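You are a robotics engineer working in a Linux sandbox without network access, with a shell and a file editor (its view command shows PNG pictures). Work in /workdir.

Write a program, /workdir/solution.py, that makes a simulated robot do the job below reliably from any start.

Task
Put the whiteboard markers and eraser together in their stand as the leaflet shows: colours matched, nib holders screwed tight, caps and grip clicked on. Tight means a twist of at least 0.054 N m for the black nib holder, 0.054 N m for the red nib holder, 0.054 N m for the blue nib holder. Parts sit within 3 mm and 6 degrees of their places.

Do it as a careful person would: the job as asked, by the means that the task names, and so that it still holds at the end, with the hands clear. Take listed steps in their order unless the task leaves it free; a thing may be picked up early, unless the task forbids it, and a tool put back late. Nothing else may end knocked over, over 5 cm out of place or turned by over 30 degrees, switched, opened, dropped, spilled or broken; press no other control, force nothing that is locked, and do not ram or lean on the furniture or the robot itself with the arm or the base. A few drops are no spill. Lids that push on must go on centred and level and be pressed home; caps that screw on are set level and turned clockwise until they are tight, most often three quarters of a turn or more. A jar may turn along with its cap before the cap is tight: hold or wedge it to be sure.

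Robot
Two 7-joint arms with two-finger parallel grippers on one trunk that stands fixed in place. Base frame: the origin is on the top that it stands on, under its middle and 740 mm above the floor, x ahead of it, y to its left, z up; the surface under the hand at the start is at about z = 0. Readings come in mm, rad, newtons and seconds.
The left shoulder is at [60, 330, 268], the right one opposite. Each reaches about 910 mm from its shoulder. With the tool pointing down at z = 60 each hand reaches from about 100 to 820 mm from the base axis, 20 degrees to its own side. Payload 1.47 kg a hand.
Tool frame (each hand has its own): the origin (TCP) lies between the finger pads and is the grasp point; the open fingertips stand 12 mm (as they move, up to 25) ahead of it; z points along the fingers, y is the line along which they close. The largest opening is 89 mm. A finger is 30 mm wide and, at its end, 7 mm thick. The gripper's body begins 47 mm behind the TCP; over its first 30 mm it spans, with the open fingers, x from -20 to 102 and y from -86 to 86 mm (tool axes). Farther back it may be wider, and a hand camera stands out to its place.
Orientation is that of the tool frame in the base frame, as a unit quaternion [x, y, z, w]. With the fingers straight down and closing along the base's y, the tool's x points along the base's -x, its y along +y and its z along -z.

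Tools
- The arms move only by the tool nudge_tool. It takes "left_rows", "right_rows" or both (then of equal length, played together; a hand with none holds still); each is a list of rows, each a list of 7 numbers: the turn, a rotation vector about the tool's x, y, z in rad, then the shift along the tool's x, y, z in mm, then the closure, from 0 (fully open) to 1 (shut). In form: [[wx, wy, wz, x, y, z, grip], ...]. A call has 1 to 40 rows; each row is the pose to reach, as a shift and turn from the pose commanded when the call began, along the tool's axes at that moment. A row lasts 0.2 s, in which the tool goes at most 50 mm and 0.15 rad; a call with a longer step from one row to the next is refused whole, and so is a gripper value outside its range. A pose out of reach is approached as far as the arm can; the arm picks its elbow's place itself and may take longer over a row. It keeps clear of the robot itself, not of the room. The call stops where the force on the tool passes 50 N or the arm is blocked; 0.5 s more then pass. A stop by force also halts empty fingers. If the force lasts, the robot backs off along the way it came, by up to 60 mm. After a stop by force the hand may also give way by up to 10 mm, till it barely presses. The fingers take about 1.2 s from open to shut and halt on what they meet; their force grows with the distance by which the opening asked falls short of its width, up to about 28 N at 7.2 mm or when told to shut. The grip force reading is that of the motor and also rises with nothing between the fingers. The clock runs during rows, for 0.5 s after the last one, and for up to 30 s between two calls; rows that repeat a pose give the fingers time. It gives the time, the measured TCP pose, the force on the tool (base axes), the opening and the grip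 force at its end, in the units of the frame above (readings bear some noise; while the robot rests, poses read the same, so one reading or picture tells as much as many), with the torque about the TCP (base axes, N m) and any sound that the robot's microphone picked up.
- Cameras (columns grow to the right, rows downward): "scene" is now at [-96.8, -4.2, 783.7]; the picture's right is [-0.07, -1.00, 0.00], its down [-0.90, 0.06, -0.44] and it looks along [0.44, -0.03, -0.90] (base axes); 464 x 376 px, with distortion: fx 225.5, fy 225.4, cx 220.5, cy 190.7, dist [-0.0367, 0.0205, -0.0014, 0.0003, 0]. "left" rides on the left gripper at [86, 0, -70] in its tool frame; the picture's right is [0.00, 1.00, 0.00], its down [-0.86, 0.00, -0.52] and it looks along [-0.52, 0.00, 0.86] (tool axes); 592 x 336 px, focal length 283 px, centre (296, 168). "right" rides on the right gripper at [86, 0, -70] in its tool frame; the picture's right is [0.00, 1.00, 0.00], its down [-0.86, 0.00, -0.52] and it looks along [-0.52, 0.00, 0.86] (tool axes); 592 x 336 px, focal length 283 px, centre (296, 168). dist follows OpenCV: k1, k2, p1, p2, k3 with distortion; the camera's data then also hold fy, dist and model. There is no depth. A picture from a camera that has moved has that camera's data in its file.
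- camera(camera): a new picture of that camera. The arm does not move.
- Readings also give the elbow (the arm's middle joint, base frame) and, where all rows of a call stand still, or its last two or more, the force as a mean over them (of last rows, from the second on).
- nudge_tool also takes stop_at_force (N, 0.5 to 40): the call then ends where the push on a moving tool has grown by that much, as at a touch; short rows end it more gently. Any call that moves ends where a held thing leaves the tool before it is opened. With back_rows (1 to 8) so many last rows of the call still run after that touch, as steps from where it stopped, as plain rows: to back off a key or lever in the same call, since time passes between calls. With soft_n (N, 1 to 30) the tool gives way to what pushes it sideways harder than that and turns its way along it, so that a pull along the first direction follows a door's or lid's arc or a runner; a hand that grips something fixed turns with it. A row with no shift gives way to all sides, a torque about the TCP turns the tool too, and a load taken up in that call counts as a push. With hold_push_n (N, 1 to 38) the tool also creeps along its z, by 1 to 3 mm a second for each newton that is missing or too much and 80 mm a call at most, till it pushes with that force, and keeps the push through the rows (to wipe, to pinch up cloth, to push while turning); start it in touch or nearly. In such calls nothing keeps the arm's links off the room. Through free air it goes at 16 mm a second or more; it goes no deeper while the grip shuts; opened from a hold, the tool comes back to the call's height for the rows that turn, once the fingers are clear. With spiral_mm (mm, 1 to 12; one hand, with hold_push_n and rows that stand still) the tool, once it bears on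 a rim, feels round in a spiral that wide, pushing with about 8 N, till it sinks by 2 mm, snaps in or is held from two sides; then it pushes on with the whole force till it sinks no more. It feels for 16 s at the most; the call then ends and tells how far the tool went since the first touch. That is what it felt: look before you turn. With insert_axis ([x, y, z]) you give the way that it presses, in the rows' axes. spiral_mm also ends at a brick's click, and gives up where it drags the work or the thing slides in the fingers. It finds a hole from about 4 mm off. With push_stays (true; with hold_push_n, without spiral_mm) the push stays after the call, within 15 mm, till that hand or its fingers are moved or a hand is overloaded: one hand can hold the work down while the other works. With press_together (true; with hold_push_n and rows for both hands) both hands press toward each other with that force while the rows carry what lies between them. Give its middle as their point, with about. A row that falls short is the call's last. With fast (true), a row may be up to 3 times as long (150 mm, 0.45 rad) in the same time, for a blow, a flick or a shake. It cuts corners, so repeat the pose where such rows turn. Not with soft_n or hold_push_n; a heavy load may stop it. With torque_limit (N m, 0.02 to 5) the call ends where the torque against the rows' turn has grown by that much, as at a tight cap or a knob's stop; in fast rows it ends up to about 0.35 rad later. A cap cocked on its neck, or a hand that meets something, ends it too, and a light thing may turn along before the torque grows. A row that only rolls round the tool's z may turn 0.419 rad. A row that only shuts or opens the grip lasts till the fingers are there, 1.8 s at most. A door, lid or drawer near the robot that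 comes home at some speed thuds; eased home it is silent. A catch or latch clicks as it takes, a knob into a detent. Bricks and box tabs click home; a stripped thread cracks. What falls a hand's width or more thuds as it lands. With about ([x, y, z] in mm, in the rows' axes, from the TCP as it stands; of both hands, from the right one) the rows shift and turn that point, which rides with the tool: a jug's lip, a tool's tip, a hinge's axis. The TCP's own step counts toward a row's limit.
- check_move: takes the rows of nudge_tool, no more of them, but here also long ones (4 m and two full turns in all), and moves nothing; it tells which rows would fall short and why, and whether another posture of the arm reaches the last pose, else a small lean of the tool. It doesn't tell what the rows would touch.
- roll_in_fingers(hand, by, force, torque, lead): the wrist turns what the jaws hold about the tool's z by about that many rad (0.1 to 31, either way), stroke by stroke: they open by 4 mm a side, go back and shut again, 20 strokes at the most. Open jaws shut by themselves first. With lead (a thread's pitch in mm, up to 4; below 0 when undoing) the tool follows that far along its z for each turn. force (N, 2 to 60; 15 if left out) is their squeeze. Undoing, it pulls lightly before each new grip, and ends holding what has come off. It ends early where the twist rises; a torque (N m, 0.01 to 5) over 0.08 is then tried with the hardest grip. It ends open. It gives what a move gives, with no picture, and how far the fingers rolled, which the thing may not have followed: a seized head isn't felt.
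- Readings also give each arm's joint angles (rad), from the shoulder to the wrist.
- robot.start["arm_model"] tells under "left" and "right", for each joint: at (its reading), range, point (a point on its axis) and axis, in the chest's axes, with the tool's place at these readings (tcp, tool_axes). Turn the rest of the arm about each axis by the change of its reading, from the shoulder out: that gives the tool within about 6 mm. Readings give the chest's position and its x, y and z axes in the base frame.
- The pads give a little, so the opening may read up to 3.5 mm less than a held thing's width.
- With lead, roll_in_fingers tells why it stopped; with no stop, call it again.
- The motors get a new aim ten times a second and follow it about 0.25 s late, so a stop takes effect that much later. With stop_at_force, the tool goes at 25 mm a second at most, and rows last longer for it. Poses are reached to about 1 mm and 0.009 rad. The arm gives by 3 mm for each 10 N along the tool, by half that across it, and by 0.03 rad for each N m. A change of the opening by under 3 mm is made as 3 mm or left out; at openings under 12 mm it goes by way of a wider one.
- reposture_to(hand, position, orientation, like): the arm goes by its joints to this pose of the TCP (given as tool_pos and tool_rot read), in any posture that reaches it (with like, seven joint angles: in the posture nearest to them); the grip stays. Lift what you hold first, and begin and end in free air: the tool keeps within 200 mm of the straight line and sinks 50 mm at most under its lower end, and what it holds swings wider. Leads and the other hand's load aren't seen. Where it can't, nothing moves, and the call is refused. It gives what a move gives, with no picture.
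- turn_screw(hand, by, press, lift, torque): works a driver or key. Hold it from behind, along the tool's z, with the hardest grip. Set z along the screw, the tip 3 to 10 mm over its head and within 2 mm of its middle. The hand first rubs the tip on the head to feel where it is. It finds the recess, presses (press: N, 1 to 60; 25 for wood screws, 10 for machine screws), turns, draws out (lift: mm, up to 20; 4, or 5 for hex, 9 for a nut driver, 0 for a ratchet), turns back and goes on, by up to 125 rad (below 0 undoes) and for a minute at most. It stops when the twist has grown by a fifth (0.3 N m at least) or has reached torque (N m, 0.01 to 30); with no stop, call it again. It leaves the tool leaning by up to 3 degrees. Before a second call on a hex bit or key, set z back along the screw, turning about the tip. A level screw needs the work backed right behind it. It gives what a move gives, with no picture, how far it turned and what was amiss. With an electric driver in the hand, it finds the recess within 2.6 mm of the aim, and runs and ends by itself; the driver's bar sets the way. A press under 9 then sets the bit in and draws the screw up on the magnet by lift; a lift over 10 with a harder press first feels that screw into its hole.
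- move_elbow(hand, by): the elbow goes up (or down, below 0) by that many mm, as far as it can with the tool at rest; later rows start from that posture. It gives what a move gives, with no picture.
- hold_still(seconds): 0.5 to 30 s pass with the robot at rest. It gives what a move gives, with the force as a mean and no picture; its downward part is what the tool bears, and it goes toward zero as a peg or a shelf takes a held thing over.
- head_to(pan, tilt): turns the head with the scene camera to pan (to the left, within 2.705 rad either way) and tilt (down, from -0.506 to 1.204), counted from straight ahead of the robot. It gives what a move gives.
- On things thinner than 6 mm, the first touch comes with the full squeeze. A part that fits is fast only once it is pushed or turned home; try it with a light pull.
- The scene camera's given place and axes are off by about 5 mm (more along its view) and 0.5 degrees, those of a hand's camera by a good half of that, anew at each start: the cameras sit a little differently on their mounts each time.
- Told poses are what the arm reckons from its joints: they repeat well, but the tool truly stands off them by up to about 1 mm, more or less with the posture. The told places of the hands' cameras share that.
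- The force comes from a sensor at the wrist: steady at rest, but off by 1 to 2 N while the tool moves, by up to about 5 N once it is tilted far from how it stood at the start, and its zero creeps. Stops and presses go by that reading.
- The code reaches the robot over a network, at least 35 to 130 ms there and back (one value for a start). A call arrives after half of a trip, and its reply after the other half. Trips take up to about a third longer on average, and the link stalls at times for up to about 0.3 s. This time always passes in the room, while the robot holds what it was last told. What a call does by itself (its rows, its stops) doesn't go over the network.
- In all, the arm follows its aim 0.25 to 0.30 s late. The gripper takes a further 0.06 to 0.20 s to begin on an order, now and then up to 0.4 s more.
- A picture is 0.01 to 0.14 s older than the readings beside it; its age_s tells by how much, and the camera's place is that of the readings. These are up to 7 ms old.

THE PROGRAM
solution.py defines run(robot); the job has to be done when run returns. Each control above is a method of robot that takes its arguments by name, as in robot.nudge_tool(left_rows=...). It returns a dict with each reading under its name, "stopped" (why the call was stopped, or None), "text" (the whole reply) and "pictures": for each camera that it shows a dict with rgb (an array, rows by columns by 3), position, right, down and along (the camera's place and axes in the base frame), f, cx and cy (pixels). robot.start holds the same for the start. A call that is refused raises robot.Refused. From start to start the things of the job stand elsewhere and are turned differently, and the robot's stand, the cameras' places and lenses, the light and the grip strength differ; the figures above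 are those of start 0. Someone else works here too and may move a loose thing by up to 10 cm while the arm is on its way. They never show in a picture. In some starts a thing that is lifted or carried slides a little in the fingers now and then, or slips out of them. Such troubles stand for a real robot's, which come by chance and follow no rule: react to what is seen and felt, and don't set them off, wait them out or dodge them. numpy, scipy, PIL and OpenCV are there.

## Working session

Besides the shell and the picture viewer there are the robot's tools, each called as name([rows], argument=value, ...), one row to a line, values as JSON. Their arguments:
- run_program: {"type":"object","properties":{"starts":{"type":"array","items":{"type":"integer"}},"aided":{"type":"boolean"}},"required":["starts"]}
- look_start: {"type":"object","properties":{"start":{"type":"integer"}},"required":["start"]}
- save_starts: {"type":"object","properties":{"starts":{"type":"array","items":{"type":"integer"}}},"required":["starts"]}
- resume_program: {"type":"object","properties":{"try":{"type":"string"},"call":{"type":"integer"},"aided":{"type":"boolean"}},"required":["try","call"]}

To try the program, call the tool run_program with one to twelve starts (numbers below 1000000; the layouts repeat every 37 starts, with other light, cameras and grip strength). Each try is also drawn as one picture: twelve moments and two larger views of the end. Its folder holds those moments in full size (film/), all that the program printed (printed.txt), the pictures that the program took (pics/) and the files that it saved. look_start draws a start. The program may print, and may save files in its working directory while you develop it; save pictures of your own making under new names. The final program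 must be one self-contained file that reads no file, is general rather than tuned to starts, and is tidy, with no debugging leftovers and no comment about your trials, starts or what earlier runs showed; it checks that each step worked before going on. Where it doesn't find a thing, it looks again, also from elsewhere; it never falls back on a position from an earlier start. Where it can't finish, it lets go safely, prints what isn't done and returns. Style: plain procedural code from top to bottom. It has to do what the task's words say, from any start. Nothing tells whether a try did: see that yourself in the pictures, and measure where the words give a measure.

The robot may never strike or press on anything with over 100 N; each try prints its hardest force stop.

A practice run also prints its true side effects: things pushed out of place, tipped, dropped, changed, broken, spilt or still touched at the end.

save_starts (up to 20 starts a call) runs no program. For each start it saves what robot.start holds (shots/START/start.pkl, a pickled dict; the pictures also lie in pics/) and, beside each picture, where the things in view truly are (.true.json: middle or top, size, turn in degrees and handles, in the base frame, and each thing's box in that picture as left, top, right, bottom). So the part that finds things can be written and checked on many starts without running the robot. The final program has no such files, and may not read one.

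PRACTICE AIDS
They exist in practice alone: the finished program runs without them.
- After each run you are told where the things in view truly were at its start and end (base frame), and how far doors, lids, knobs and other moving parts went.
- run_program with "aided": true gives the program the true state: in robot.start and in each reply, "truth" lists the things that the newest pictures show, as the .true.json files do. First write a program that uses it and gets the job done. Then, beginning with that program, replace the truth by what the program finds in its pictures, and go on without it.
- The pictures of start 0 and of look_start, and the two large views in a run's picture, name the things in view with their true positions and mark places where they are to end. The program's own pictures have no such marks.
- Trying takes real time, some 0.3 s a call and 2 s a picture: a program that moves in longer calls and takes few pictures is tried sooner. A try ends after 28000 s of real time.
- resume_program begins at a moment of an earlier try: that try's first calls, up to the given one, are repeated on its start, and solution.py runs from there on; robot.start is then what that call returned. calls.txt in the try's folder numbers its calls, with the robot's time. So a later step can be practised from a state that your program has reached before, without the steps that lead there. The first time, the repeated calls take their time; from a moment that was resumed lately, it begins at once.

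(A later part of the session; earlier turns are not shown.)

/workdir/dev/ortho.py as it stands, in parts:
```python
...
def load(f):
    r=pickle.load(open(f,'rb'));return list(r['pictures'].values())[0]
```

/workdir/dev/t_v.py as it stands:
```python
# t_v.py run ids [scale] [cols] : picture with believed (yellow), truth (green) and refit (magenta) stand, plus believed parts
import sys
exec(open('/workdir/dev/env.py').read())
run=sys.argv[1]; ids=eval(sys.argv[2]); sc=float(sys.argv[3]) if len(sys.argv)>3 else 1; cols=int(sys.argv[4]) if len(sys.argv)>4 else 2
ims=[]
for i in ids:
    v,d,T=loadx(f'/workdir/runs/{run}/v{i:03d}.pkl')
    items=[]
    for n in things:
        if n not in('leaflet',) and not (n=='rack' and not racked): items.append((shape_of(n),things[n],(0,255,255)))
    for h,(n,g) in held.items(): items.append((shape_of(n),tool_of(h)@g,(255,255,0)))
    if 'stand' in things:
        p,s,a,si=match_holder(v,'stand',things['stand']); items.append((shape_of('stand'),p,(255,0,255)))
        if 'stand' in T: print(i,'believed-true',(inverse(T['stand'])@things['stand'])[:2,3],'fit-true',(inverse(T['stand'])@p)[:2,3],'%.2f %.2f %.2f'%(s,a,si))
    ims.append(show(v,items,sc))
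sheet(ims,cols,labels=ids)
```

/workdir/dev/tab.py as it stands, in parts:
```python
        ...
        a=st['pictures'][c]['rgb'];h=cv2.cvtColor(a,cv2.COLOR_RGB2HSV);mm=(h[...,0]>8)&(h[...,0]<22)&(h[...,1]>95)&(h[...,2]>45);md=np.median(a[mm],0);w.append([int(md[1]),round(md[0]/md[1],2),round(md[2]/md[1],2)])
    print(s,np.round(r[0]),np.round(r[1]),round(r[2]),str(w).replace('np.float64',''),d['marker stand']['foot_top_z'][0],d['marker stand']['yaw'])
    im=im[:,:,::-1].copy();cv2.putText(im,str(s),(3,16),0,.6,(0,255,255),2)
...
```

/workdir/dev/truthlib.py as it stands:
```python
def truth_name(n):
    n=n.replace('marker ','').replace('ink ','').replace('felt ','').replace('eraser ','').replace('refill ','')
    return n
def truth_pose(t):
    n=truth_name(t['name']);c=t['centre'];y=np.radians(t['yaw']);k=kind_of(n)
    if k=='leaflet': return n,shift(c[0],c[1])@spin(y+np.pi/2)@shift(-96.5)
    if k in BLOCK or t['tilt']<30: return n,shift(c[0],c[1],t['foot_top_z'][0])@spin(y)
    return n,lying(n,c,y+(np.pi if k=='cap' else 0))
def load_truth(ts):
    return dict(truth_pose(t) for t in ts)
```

run_program(starts=[853,857,862,866,870,879], aided=true)

```text
start 853: the program ran to its end; ended at 1524 s after 971 calls; force stops 0; side effects: none; picture: runs/060_start853/film.png
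truly, at the start (base frame, mm): marker stand middle [262.0, 80.0, 18.0], turned -87.0 degrees; black marker barrel middle [245.0, 366.0, 48.0], turned -106.0 degrees; black ink cartridge middle [283.0, 297.0, 49.0], turned -106.0 degrees; red marker barrel middle [229.0, 313.0, 48.0], turned -106.0 degrees; red ink cartridge middle [314.0, 402.0, 49.0], turned -106.0 degrees; blue marker barrel middle [261.0, 418.0, 48.0], turned -106.0 degrees; blue ink cartridge middle [299.0, 350.0, 49.0], turned -106.0 degrees; felt pad middle [411.0, 86.0, 9.0], turned -159.0 degrees; black nib holder middle [204.0, -290.0, 9.0], turned -76.0 degrees; black marker cap middle [195.0, -205.0, 11.0], turned -133.0 degrees; red nib holder middle [261.0, -195.0, 9.0], turned 86.0 degrees; red marker cap middle [273.0, -307.0, 11.0], turned -6.0 degrees; blue nib holder middle [343.0, -353.0, 9.0], turned -92.0 degrees; eraser grip middle [413.0, -55.0, 10.0], turned 1.0 degrees; leaflet middle [604.0, -14.0, 133.0], turned -86.0 degrees; refill rack middle [272.0, 358.0, 15.0], turned -106.0 degrees
truly, at the end (base frame, mm): marker stand middle [262.0, 80.0, 18.0], turned -87.0 degrees; black marker barrel middle [263.0, 200.0, 51.0], turned 38.0 degrees; red marker barrel middle [266.0, 143.0, 51.0], turned -102.0 degrees; red ink cartridge middle [267.0, 143.0, 56.0], turned -153.0 degrees; blue marker barrel middle [270.0, 84.0, 51.0], turned 56.0 degrees; felt pad middle [265.0, -8.0, 40.0], turned 93.0 degrees; black nib holder middle [263.0, 200.0, 110.0], turned -2.0 degrees; black marker cap middle [263.0, 200.0, 123.0], turned -70.0 degrees; red nib holder middle [243.0, 189.0, 45.0], turned 47.0 degrees; red marker cap middle [273.0, -307.0, 11.0], turned -6.0 degrees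; blue nib holder middle [270.0, 84.0, 110.0], turned 166.0 degrees; blue marker cap middle [270.0, 84.0, 123.0], turned -133.0 degrees; eraser grip middle [265.0, -8.0, 55.0], turned -87.0 degrees
Not done: red nib holder, red cap

start 857: the simulator could not run this start; take another

start 862: the program ran to its end; ended at 1322 s after 851 calls; force stops 0; side effects: none; picture: runs/060_start862/film.png
truly, at the start (base frame, mm): marker stand middle [137.0, 77.0, 18.0], turned 81.0 degrees; black marker barrel middle [302.0, 337.0, 48.0], turned -69.0 degrees; black ink cartridge middle [374.0, 306.0, 49.0], turned -69.0 degrees; red marker barrel middle [322.0, 286.0, 48.0], turned -69.0 degrees; red ink cartridge middle [335.0, 409.0, 49.0], turned -69.0 degrees; blue marker barrel middle [283.0, 389.0, 48.0], turned -69.0 degrees; blue ink cartridge middle [355.0, 357.0, 49.0], turned -69.0 degrees; felt pad middle [370.0, 67.0, 9.0], turned -5.0 degrees; black nib holder middle [284.0, -158.0, 9.0], turned -48.0 degrees; black marker cap middle [302.0, -58.0, 11.0], turned 150.0 degrees; red nib holder middle [402.0, -88.0, 9.0], turned -110.0 degrees; red marker cap middle [401.0, -186.0, 11.0], turned 87.0 degrees; blue nib holder middle [58.0, -148.0, 9.0], turned -49.0 degrees; blue marker cap middle [265.0, 105.0, 11.0], turned -151.0 degrees; eraser grip middle [155.0, -250.0, 10.0], turned 173.0 degrees; refill rack middle [328.0, 347.0, 15.0], turned -69.0 degrees
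truly, at the end (base frame, mm): marker stand middle [138.0, 77.0, 18.0], turned 81.0 degrees; black marker barrel middle [111.0, -40.0, 51.0], turned 109.0 degrees; red marker barrel middle [120.0, 17.0, 51.0], turned -11.0 degrees; blue marker barrel middle [130.0, 74.0, 51.0], turned -78.0 degrees; felt pad middle [153.0, 163.0, 40.0], turned 81.0 degrees; black marker cap middle [111.0, -40.0, 123.0], turned 9.0 degrees; red marker cap middle [120.0, 17.0, 123.0], turned -4.0 degrees; blue marker cap middle [130.0, 74.0, 123.0], turned 94.0 degrees; eraser grip middle [153.0, 163.0, 55.0], turned 81.0 degrees
The markers and the eraser are together in their stand.

start 866: the program ran to its end; ended at 1608 s after 1026 calls; force stops 0; side effects: none; picture: runs/060_start866/film.png
truly, at the start (base frame, mm): marker stand middle [270.0, 80.0, 18.0], turned -88.0 degrees; black ink cartridge middle [283.0, 337.0, 49.0], turned -90.0 degrees; red ink cartridge middle [283.0, 447.0, 49.0], turned -90.0 degrees; blue ink cartridge middle [283.0, 392.0, 49.0], turned -90.0 degrees; felt pad middle [373.0, 173.0, 9.0], turned 114.0 degrees; black nib holder middle [124.0, 21.0, 9.0], turned 144.0 degrees; black marker cap middle [281.0, -215.0, 11.0], turned 156.0 degrees; red nib holder middle [408.0, -167.0, 9.0], turned -104.0 degrees; red marker cap middle [453.0, -56.0, 11.0], turned 102.0 degrees; blue nib holder middle [384.0, -27.0, 9.0], turned -63.0 degrees; blue marker cap middle [176.0, -269.0, 11.0], turned 41.0 degrees; eraser grip middle [203.0, -177.0, 10.0], turned 108.0 degrees; refill rack middle [255.0, 392.0, 15.0], turned -90.0 degrees; leaflet middle [601.0, 226.0, 133.0], turned -99.0 degrees
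truly, at the end (base frame, mm): marker stand middle [271.0, 76.0, 18.0], turned -88.0 degrees; black marker barrel middle [275.0, 197.0, 51.0], turned 39.0 degrees; red marker barrel middle [276.0, 139.0, 51.0], turned 138.0 degrees; blue marker barrel middle [278.0, 81.0, 51.0], turned 165.0 degrees; felt pad middle [273.0, -11.0, 40.0], turned -88.0 degrees; black marker cap middle [275.0, 197.0, 123.0], turned -160.0 degrees; red marker cap middle [276.0, 139.0, 123.0], turned -175.0 degrees; blue nib holder middle [278.0, 81.0, 110.0], turned 157.0 degrees; blue marker cap middle [278.0, 81.0, 123.0], turned 171.0 degrees; eraser grip middle [273.0, -11.0, 55.0], turned 92.0 degrees
The markers and the eraser are together in their stand.

start 870: the program ran to its end; ended at 1388 s after 876 calls; force stops 0; side effects: none; picture: runs/060_start870/film.png
truly, at the start (base frame, mm): marker stand middle [264.0, -157.0, 18.0], turned -90.0 degrees; black marker barrel middle [364.0, 155.0, 48.0], turned -102.0 degrees; black ink cartridge middle [407.0, 90.0, 49.0], turned -102.0 degrees; red marker barrel middle [353.0, 101.0, 48.0], turned -102.0 degrees; red ink cartridge middle [430.0, 197.0, 49.0], turned -102.0 degrees; blue marker barrel middle [376.0, 209.0, 48.0], turned -102.0 degrees; blue ink cartridge middle [419.0, 143.0, 49.0], turned -102.0 degrees; felt pad middle [398.0, -167.0, 9.0], turned 3.0 degrees; black nib holder middle [361.0, -248.0, 9.0], turned -166.0 degrees; red nib holder middle [155.0, -78.0, 9.0], turned 117.0 degrees; red marker cap middle [404.0, -331.0, 11.0], turned 65.0 degrees; blue marker cap middle [186.0, -189.0, 11.0], turned 99.0 degrees; eraser grip middle [298.0, -458.0, 10.0], turned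 104.0 degrees; leaflet middle [587.0, -20.0, 133.0], turned -94.0 degrees; refill rack middle [391.0, 149.0, 15.0], turned -102.0 degrees
truly, at the end (base frame, mm): marker stand middle [263.0, -158.0, 18.0], turned -90.0 degrees; black marker barrel middle [270.0, -38.0, 51.0], turned 60.0 degrees; red marker barrel middle [270.0, -96.0, 51.0], turned 57.0 degrees; blue marker barrel middle [271.0, -154.0, 51.0], turned 44.0 degrees; felt pad middle [263.0, -246.0, 40.0], turned -90.0 degrees; black marker cap middle [270.0, -38.0, 123.0], turned -52.0 degrees; red nib holder middle [270.0, -96.0, 110.0], turned 152.0 degrees; red marker cap middle [270.0, -96.0, 123.0], turned 112.0 degrees; blue nib holder middle [271.0, -154.0, 110.0], turned 154.0 degrees; blue marker cap middle [271.0, -154.0, 123.0], turned -179.0 degrees; eraser grip middle [263.0, -246.0, 55.0], turned 91.0 degrees
The markers and the eraser are together in their stand.

start 879: the program ran to its end; ended at 1611 s after 1036 calls; force stops 0; side effects: none; picture: runs/060_start879/film.png
truly, at the start (base frame, mm): marker stand middle [279.0, -55.0, 18.0], turned 91.0 degrees; black marker barrel middle [277.0, 310.0, 48.0], turned -79.0 degrees; black ink cartridge middle [343.0, 267.0, 49.0], turned -79.0 degrees; red marker barrel middle [288.0, 256.0, 48.0], turned -79.0 degrees; red ink cartridge middle [321.0, 375.0, 49.0], turned -79.0 degrees; blue marker barrel middle [266.0, 364.0, 48.0], turned -79.0 degrees; blue ink cartridge middle [332.0, 321.0, 49.0], turned -79.0 degrees; felt pad middle [388.0, 153.0, 9.0], turned -79.0 degrees; black nib holder middle [339.0, -291.0, 9.0], turned 39.0 degrees; black marker cap middle [363.0, -225.0,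 11.0], turned -124.0 degrees; red nib holder middle [156.0, -115.0, 9.0], turned 36.0 degrees; blue nib holder middle [180.0, -15.0, 9.0], turned -122.0 degrees; blue marker cap middle [354.0, -107.0, 11.0], turned -146.0 degrees; eraser grip middle [517.0, -227.0, 10.0], turned 64.0 degrees; refill rack middle [304.0, 316.0, 15.0], turned -79.0 degrees; leaflet middle [601.0, 97.0, 133.0], turned -88.0 degrees
truly, at the end (base frame, mm): marker stand middle [276.0, -59.0, 18.0], turned 90.0 degrees; black marker barrel middle [268.0, -179.0, 51.0], turned -91.0 degrees; red marker barrel middle [268.0, -121.0, 51.0], turned 13.0 degrees; blue marker barrel middle [268.0, -63.0, 51.0], turned -3.0 degrees; black nib holder middle [268.0, -179.0, 110.0], turned 150.0 degrees; black marker cap middle [268.0, -179.0, 123.0], turned -44.0 degrees; red nib holder middle [268.0, -121.0, 110.0], turned 126.0 degrees; red marker cap middle [268.0, -121.0, 123.0], turned 121.0 degrees; blue nib holder middle [268.0, -63.0, 110.0], turned 105.0 degrees; blue marker cap middle [268.0, -63.0, 123.0], turned 180.0 degrees; eraser grip middle [276.0, 28.0, 55.0], turned -90.0 degrees
The markers and the eraser are together in their stand.
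```

```bash
cd /workdir; sed -n '/DROP red nib/,$p' runs/060_start853/log.txt | grep -vE "bear|follow|stroke|turned|hard| tap |search|hold " | sed -E 's/np.float64//g; s/\[ */[/g; s/  */ /g' | cut -c1-130 | head -90
```

```text
 481.1 DROP red nib holder 1 [277.8 146.8 173.2]
 484.3 LOST red nib holder [277.6 146.8 173.1]
 484.3 find red nib holder spot [200. 150. 10.] doubt 1623
 489.5 picture 30 right
 489.5 noted blue cap ['[1.5 -1.2 -0.5]'] r 325 oriented 
 489.5 find red nib holder spot [375. 150. 10.] doubt 1504
 492.6 picture 31 right
 492.6 shown red nib holder 0.00
 492.6 hollow pad -0.93 -0.86
 492.6 noted pad ['[-0. -1.1 -2. ]'] r 307 oriented [0. 0. 1.]
 492.6 find red nib holder spot [266.13 140.51 132. ] doubt 1409
 492.6 CHAOS refusal
 492.6 off the way right None [0.82 0.21 0.49 1.74 -0.09 1.21 -1.15] [0.62 0.32 0.36 1.91 0.24 0.71 -1.03]
 494.6 picture 32 right
 494.6 shown red nib holder 0.00
 494.6 noted red nib holder ['[0.2 -11.5 13. ]'] r 290 
 494.6 plan red nib holder None (0.2, (0.74), (0.89))
 501.7 CHAOS refusal
 501.7 off the way right None [0.3 0.7 0.54 1.77 0.69 1.16 -2.23] [0.24 0.35 0.82 1.75 0.34 1.29 -1.72]
 503.1 picture 33 right
 503.1 tracked red nib holder 0.5416666666666666 0.6857142857142857
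 503.1 find red nib holder spot [200. 175. 10.] doubt 1623
 509.8 picture 34 right
 509.8 find red nib holder spot [375. 175. 10.] doubt 1510
 512.5 picture 35 right
 512.5 hollow pad -0.90 -0.83
 512.5 noted pad ['[0.5 -1.1 -2. ]'] r 319 oriented [0. 0. 1.]
 512.5 find red nib holder spot [266.52 140.75 132. ] doubt 1407
 516.4 picture 36 right
 516.4 find red nib holder spot [275. 500. 10.] doubt 1328
 530.7 picture 37 left
 530.7 find red nib holder spot [250. -200. 10.] doubt 1145
 537.3 picture 38 right
 537.3 noted grip ['[-2.4 0.6 0. ]'] r 338 [0. -0. 1.]
 537.3 find red nib holder spot [50. 425. 10.] doubt 942
 545.6 picture 39 left
 545.6 find red nib holder spot [700. 325. 10.] doubt 867
 550.1 picture 40 left
 550.1 find red nib holder spot [266.52 140.75 132. ] doubt 705
 556.4 picture 41 right
 556.4 find red nib holder spot [75. -400. 10.] doubt 681
 564.1 picture 42 right
 564.1 find red nib holder spot [600. -375. 10.] doubt 539
 569.2 picture 43 right
 569.2 find red nib holder spot [25. -150. 10.] doubt 352
 570.8 CHAOS refusal
 570.8 off the way right None [-1.16 0.06 0.35 1.54 -0.01 1.29 0.01] [-0.6 0.02 0.58 1.52 -0.02 1.24 0.04]
 572.0 CHAOS refusal
 572.0 off the way right None [-1.27 0.07 0.2 1.54 -0.01 1.31 0. ] [-0.82 0.04 0.27 1.53 -0. 1.27 0.01]
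 581.2 CHAOS refusal
 581.2 off the way left None [0.81 -0.05 0.81 1.98 0.33 0.95 -0.87] [0.05 -0.33 0.32 1.84 0.5 1.67 -1.21]
 583.7 picture 44 left
 583.7 find red nib holder spot [550. 50. 10.] doubt 309
 583.7 find red nib holder spot [266.52 140.75 132. ] doubt 297
 588.6 picture 45 left
 588.6 find red nib holder spot [550. -75. 10.] doubt 285
 588.6 find red nib holder spot [125. 300. 10.] doubt 281
 590.5 picture 46 left
 590.5 CHAOS lost stand
 590.5 find stand spot [450. -550. 10.] doubt 265
 601.3 picture 47 right
 601.3 find red nib holder spot [575. 150. 10.] doubt 219
 613.4 picture 48 left
 613.4 hollow pad -0.32 -0.58
 613.4 noted pad ['[1.6 -2.3 -2. ]'] r 316 oriented [0. 0. 1.]
 613.4 find red nib holder spot [263.52 142.62 132. ] doubt 206
 628.3 picture 49 right
 628.3 CHAOS lost stand
 628.3 find stand spot [775. 50. 10.] doubt 189
 642.6 picture 50 left
 642.6 find red nib holder spot [50. -275. 10.] doubt 172
 647.7 CHAOS refusal
 647.7 off the way left None [1.01 0.07 0.81 1.85 -0.29 1.16 -1.88] [0.72 0.36 0.8 1.62 -0.07 1.85 -0.96]
 651.2 picture 51 left
 651.2 find red nib holder spot [100. 375. 10.] doubt 163
 658.7 picture 52 left
 658.7 find red nib holder spot [0. 300. 10.] doubt 150
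 672.8 picture 53 right
 672.8 find red nib holder spot [264.97 141.34 132. ] doubt 141
 678.8 picture 54 right
 678.8 find red nib holder spot [0. 50. 10.] doubt 135
 681.1 picture 55 right
 681.1 find red nib holder spot [500. -125. 10.] doubt 131
 684.4 picture 56 right
 684.4 find red nib holder spot [125. -300. 10.] doubt 125
 687.8 picture 57 right
 687.8 ===== blue nib holder
 687.8 plan blue nib holder right (0.0, (0.43), (0.65))
 692.8 picture 58 right
 692.8 noted blue nib holder ['[-0.7 0.5 0.1]'] r 157 
```

```bash
cd /workdir; python dev/t_v.py 060_start853 "[30,31,32,33,36,41]" 1.15 2 2>&1 | tail -1; python - <<'E'
exec(open('/workdir/dev/env.py').read())
for i in (30,32,33,41,57):
    d=pickle.load(open('/workdir/runs/060_start853/v%03d.pkl'%i,'rb'))
    print(i,[ (t['centre'],t['yaw'],t['tilt'],t['foot_top_z']) for t in d['truth'] or [] if t['name']=='red nib holder'])
E
```

```text
41 believed-true [ 1.57 -0.27] fit-true [ 1.65 -0.46] 0.97 0.97 1.00
30 [([243.0, 189.0, 45.0], 48.0, 105, [26.0, 63.0])]
32 [([243.0, 189.0, 45.0], 48.0, 105, [26.0, 63.0])]
33 [([243.0, 189.0, 45.0], 48.0, 105, [26.0, 63.0])]
41 [([243.0, 189.0, 45.0], 48.0, 105, [26.0, 63.0])]
57 [([243.0, 189.0, 45.0], 48.0, 105, [26.0, 63.0])]
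```

View /workdir/view/a.png

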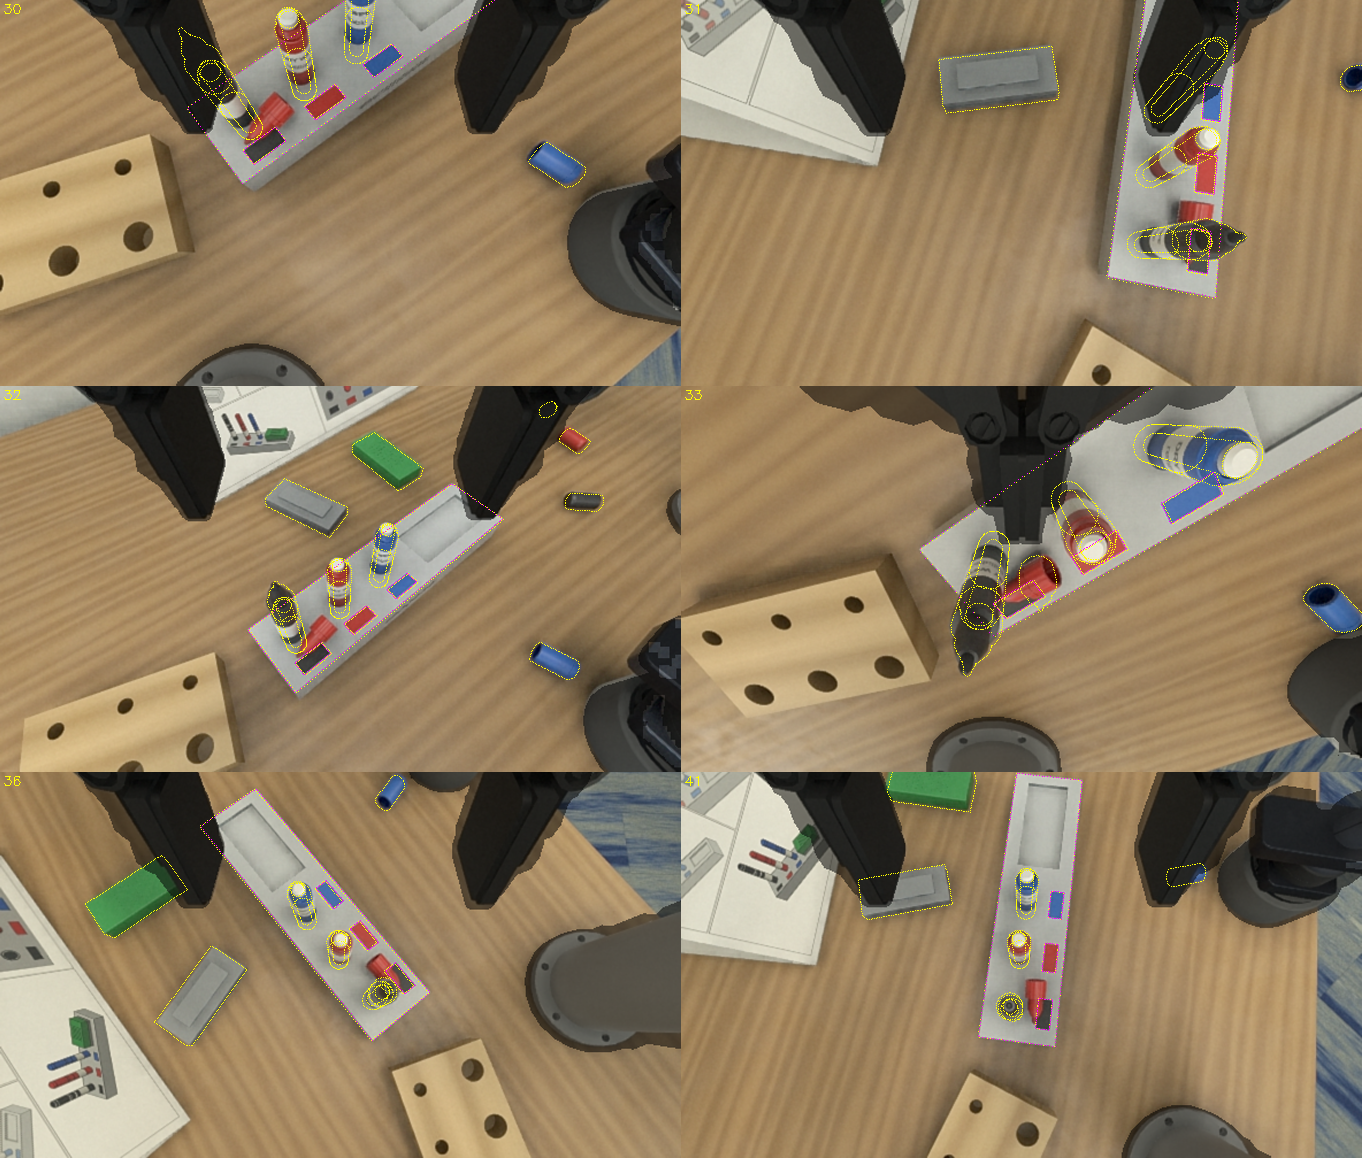

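```bash
cd /workdir; wc -l src/*; cat dev/build.sh
```

```text
    21 src/05_debug.py
   334 src/10_geometry.py
   137 src/20_clearance.py
   231 src/30_motion.py
   369 src/40_vision.py
   462 src/45_recognition.py
   255 src/50_planning.py
   473 src/60_skills.py
   101 src/70_job.py
  2383 total
#!/bin/bash
# build.sh        -> solution.py with logging ;  build.sh final -> stripped
cd /workdir/src
if [ "$1" = final ]; then cat 10_* [2-9]*.py | grep -v '# dbg$' > ../solution.py
else cat 10_* 05_* [2-9]*.py ../dev/truthlib.py > ../solution.py; fi
cd ..; python3 -m py_compile solution.py && rm -rf __pycache__; wc -l solution.py
```

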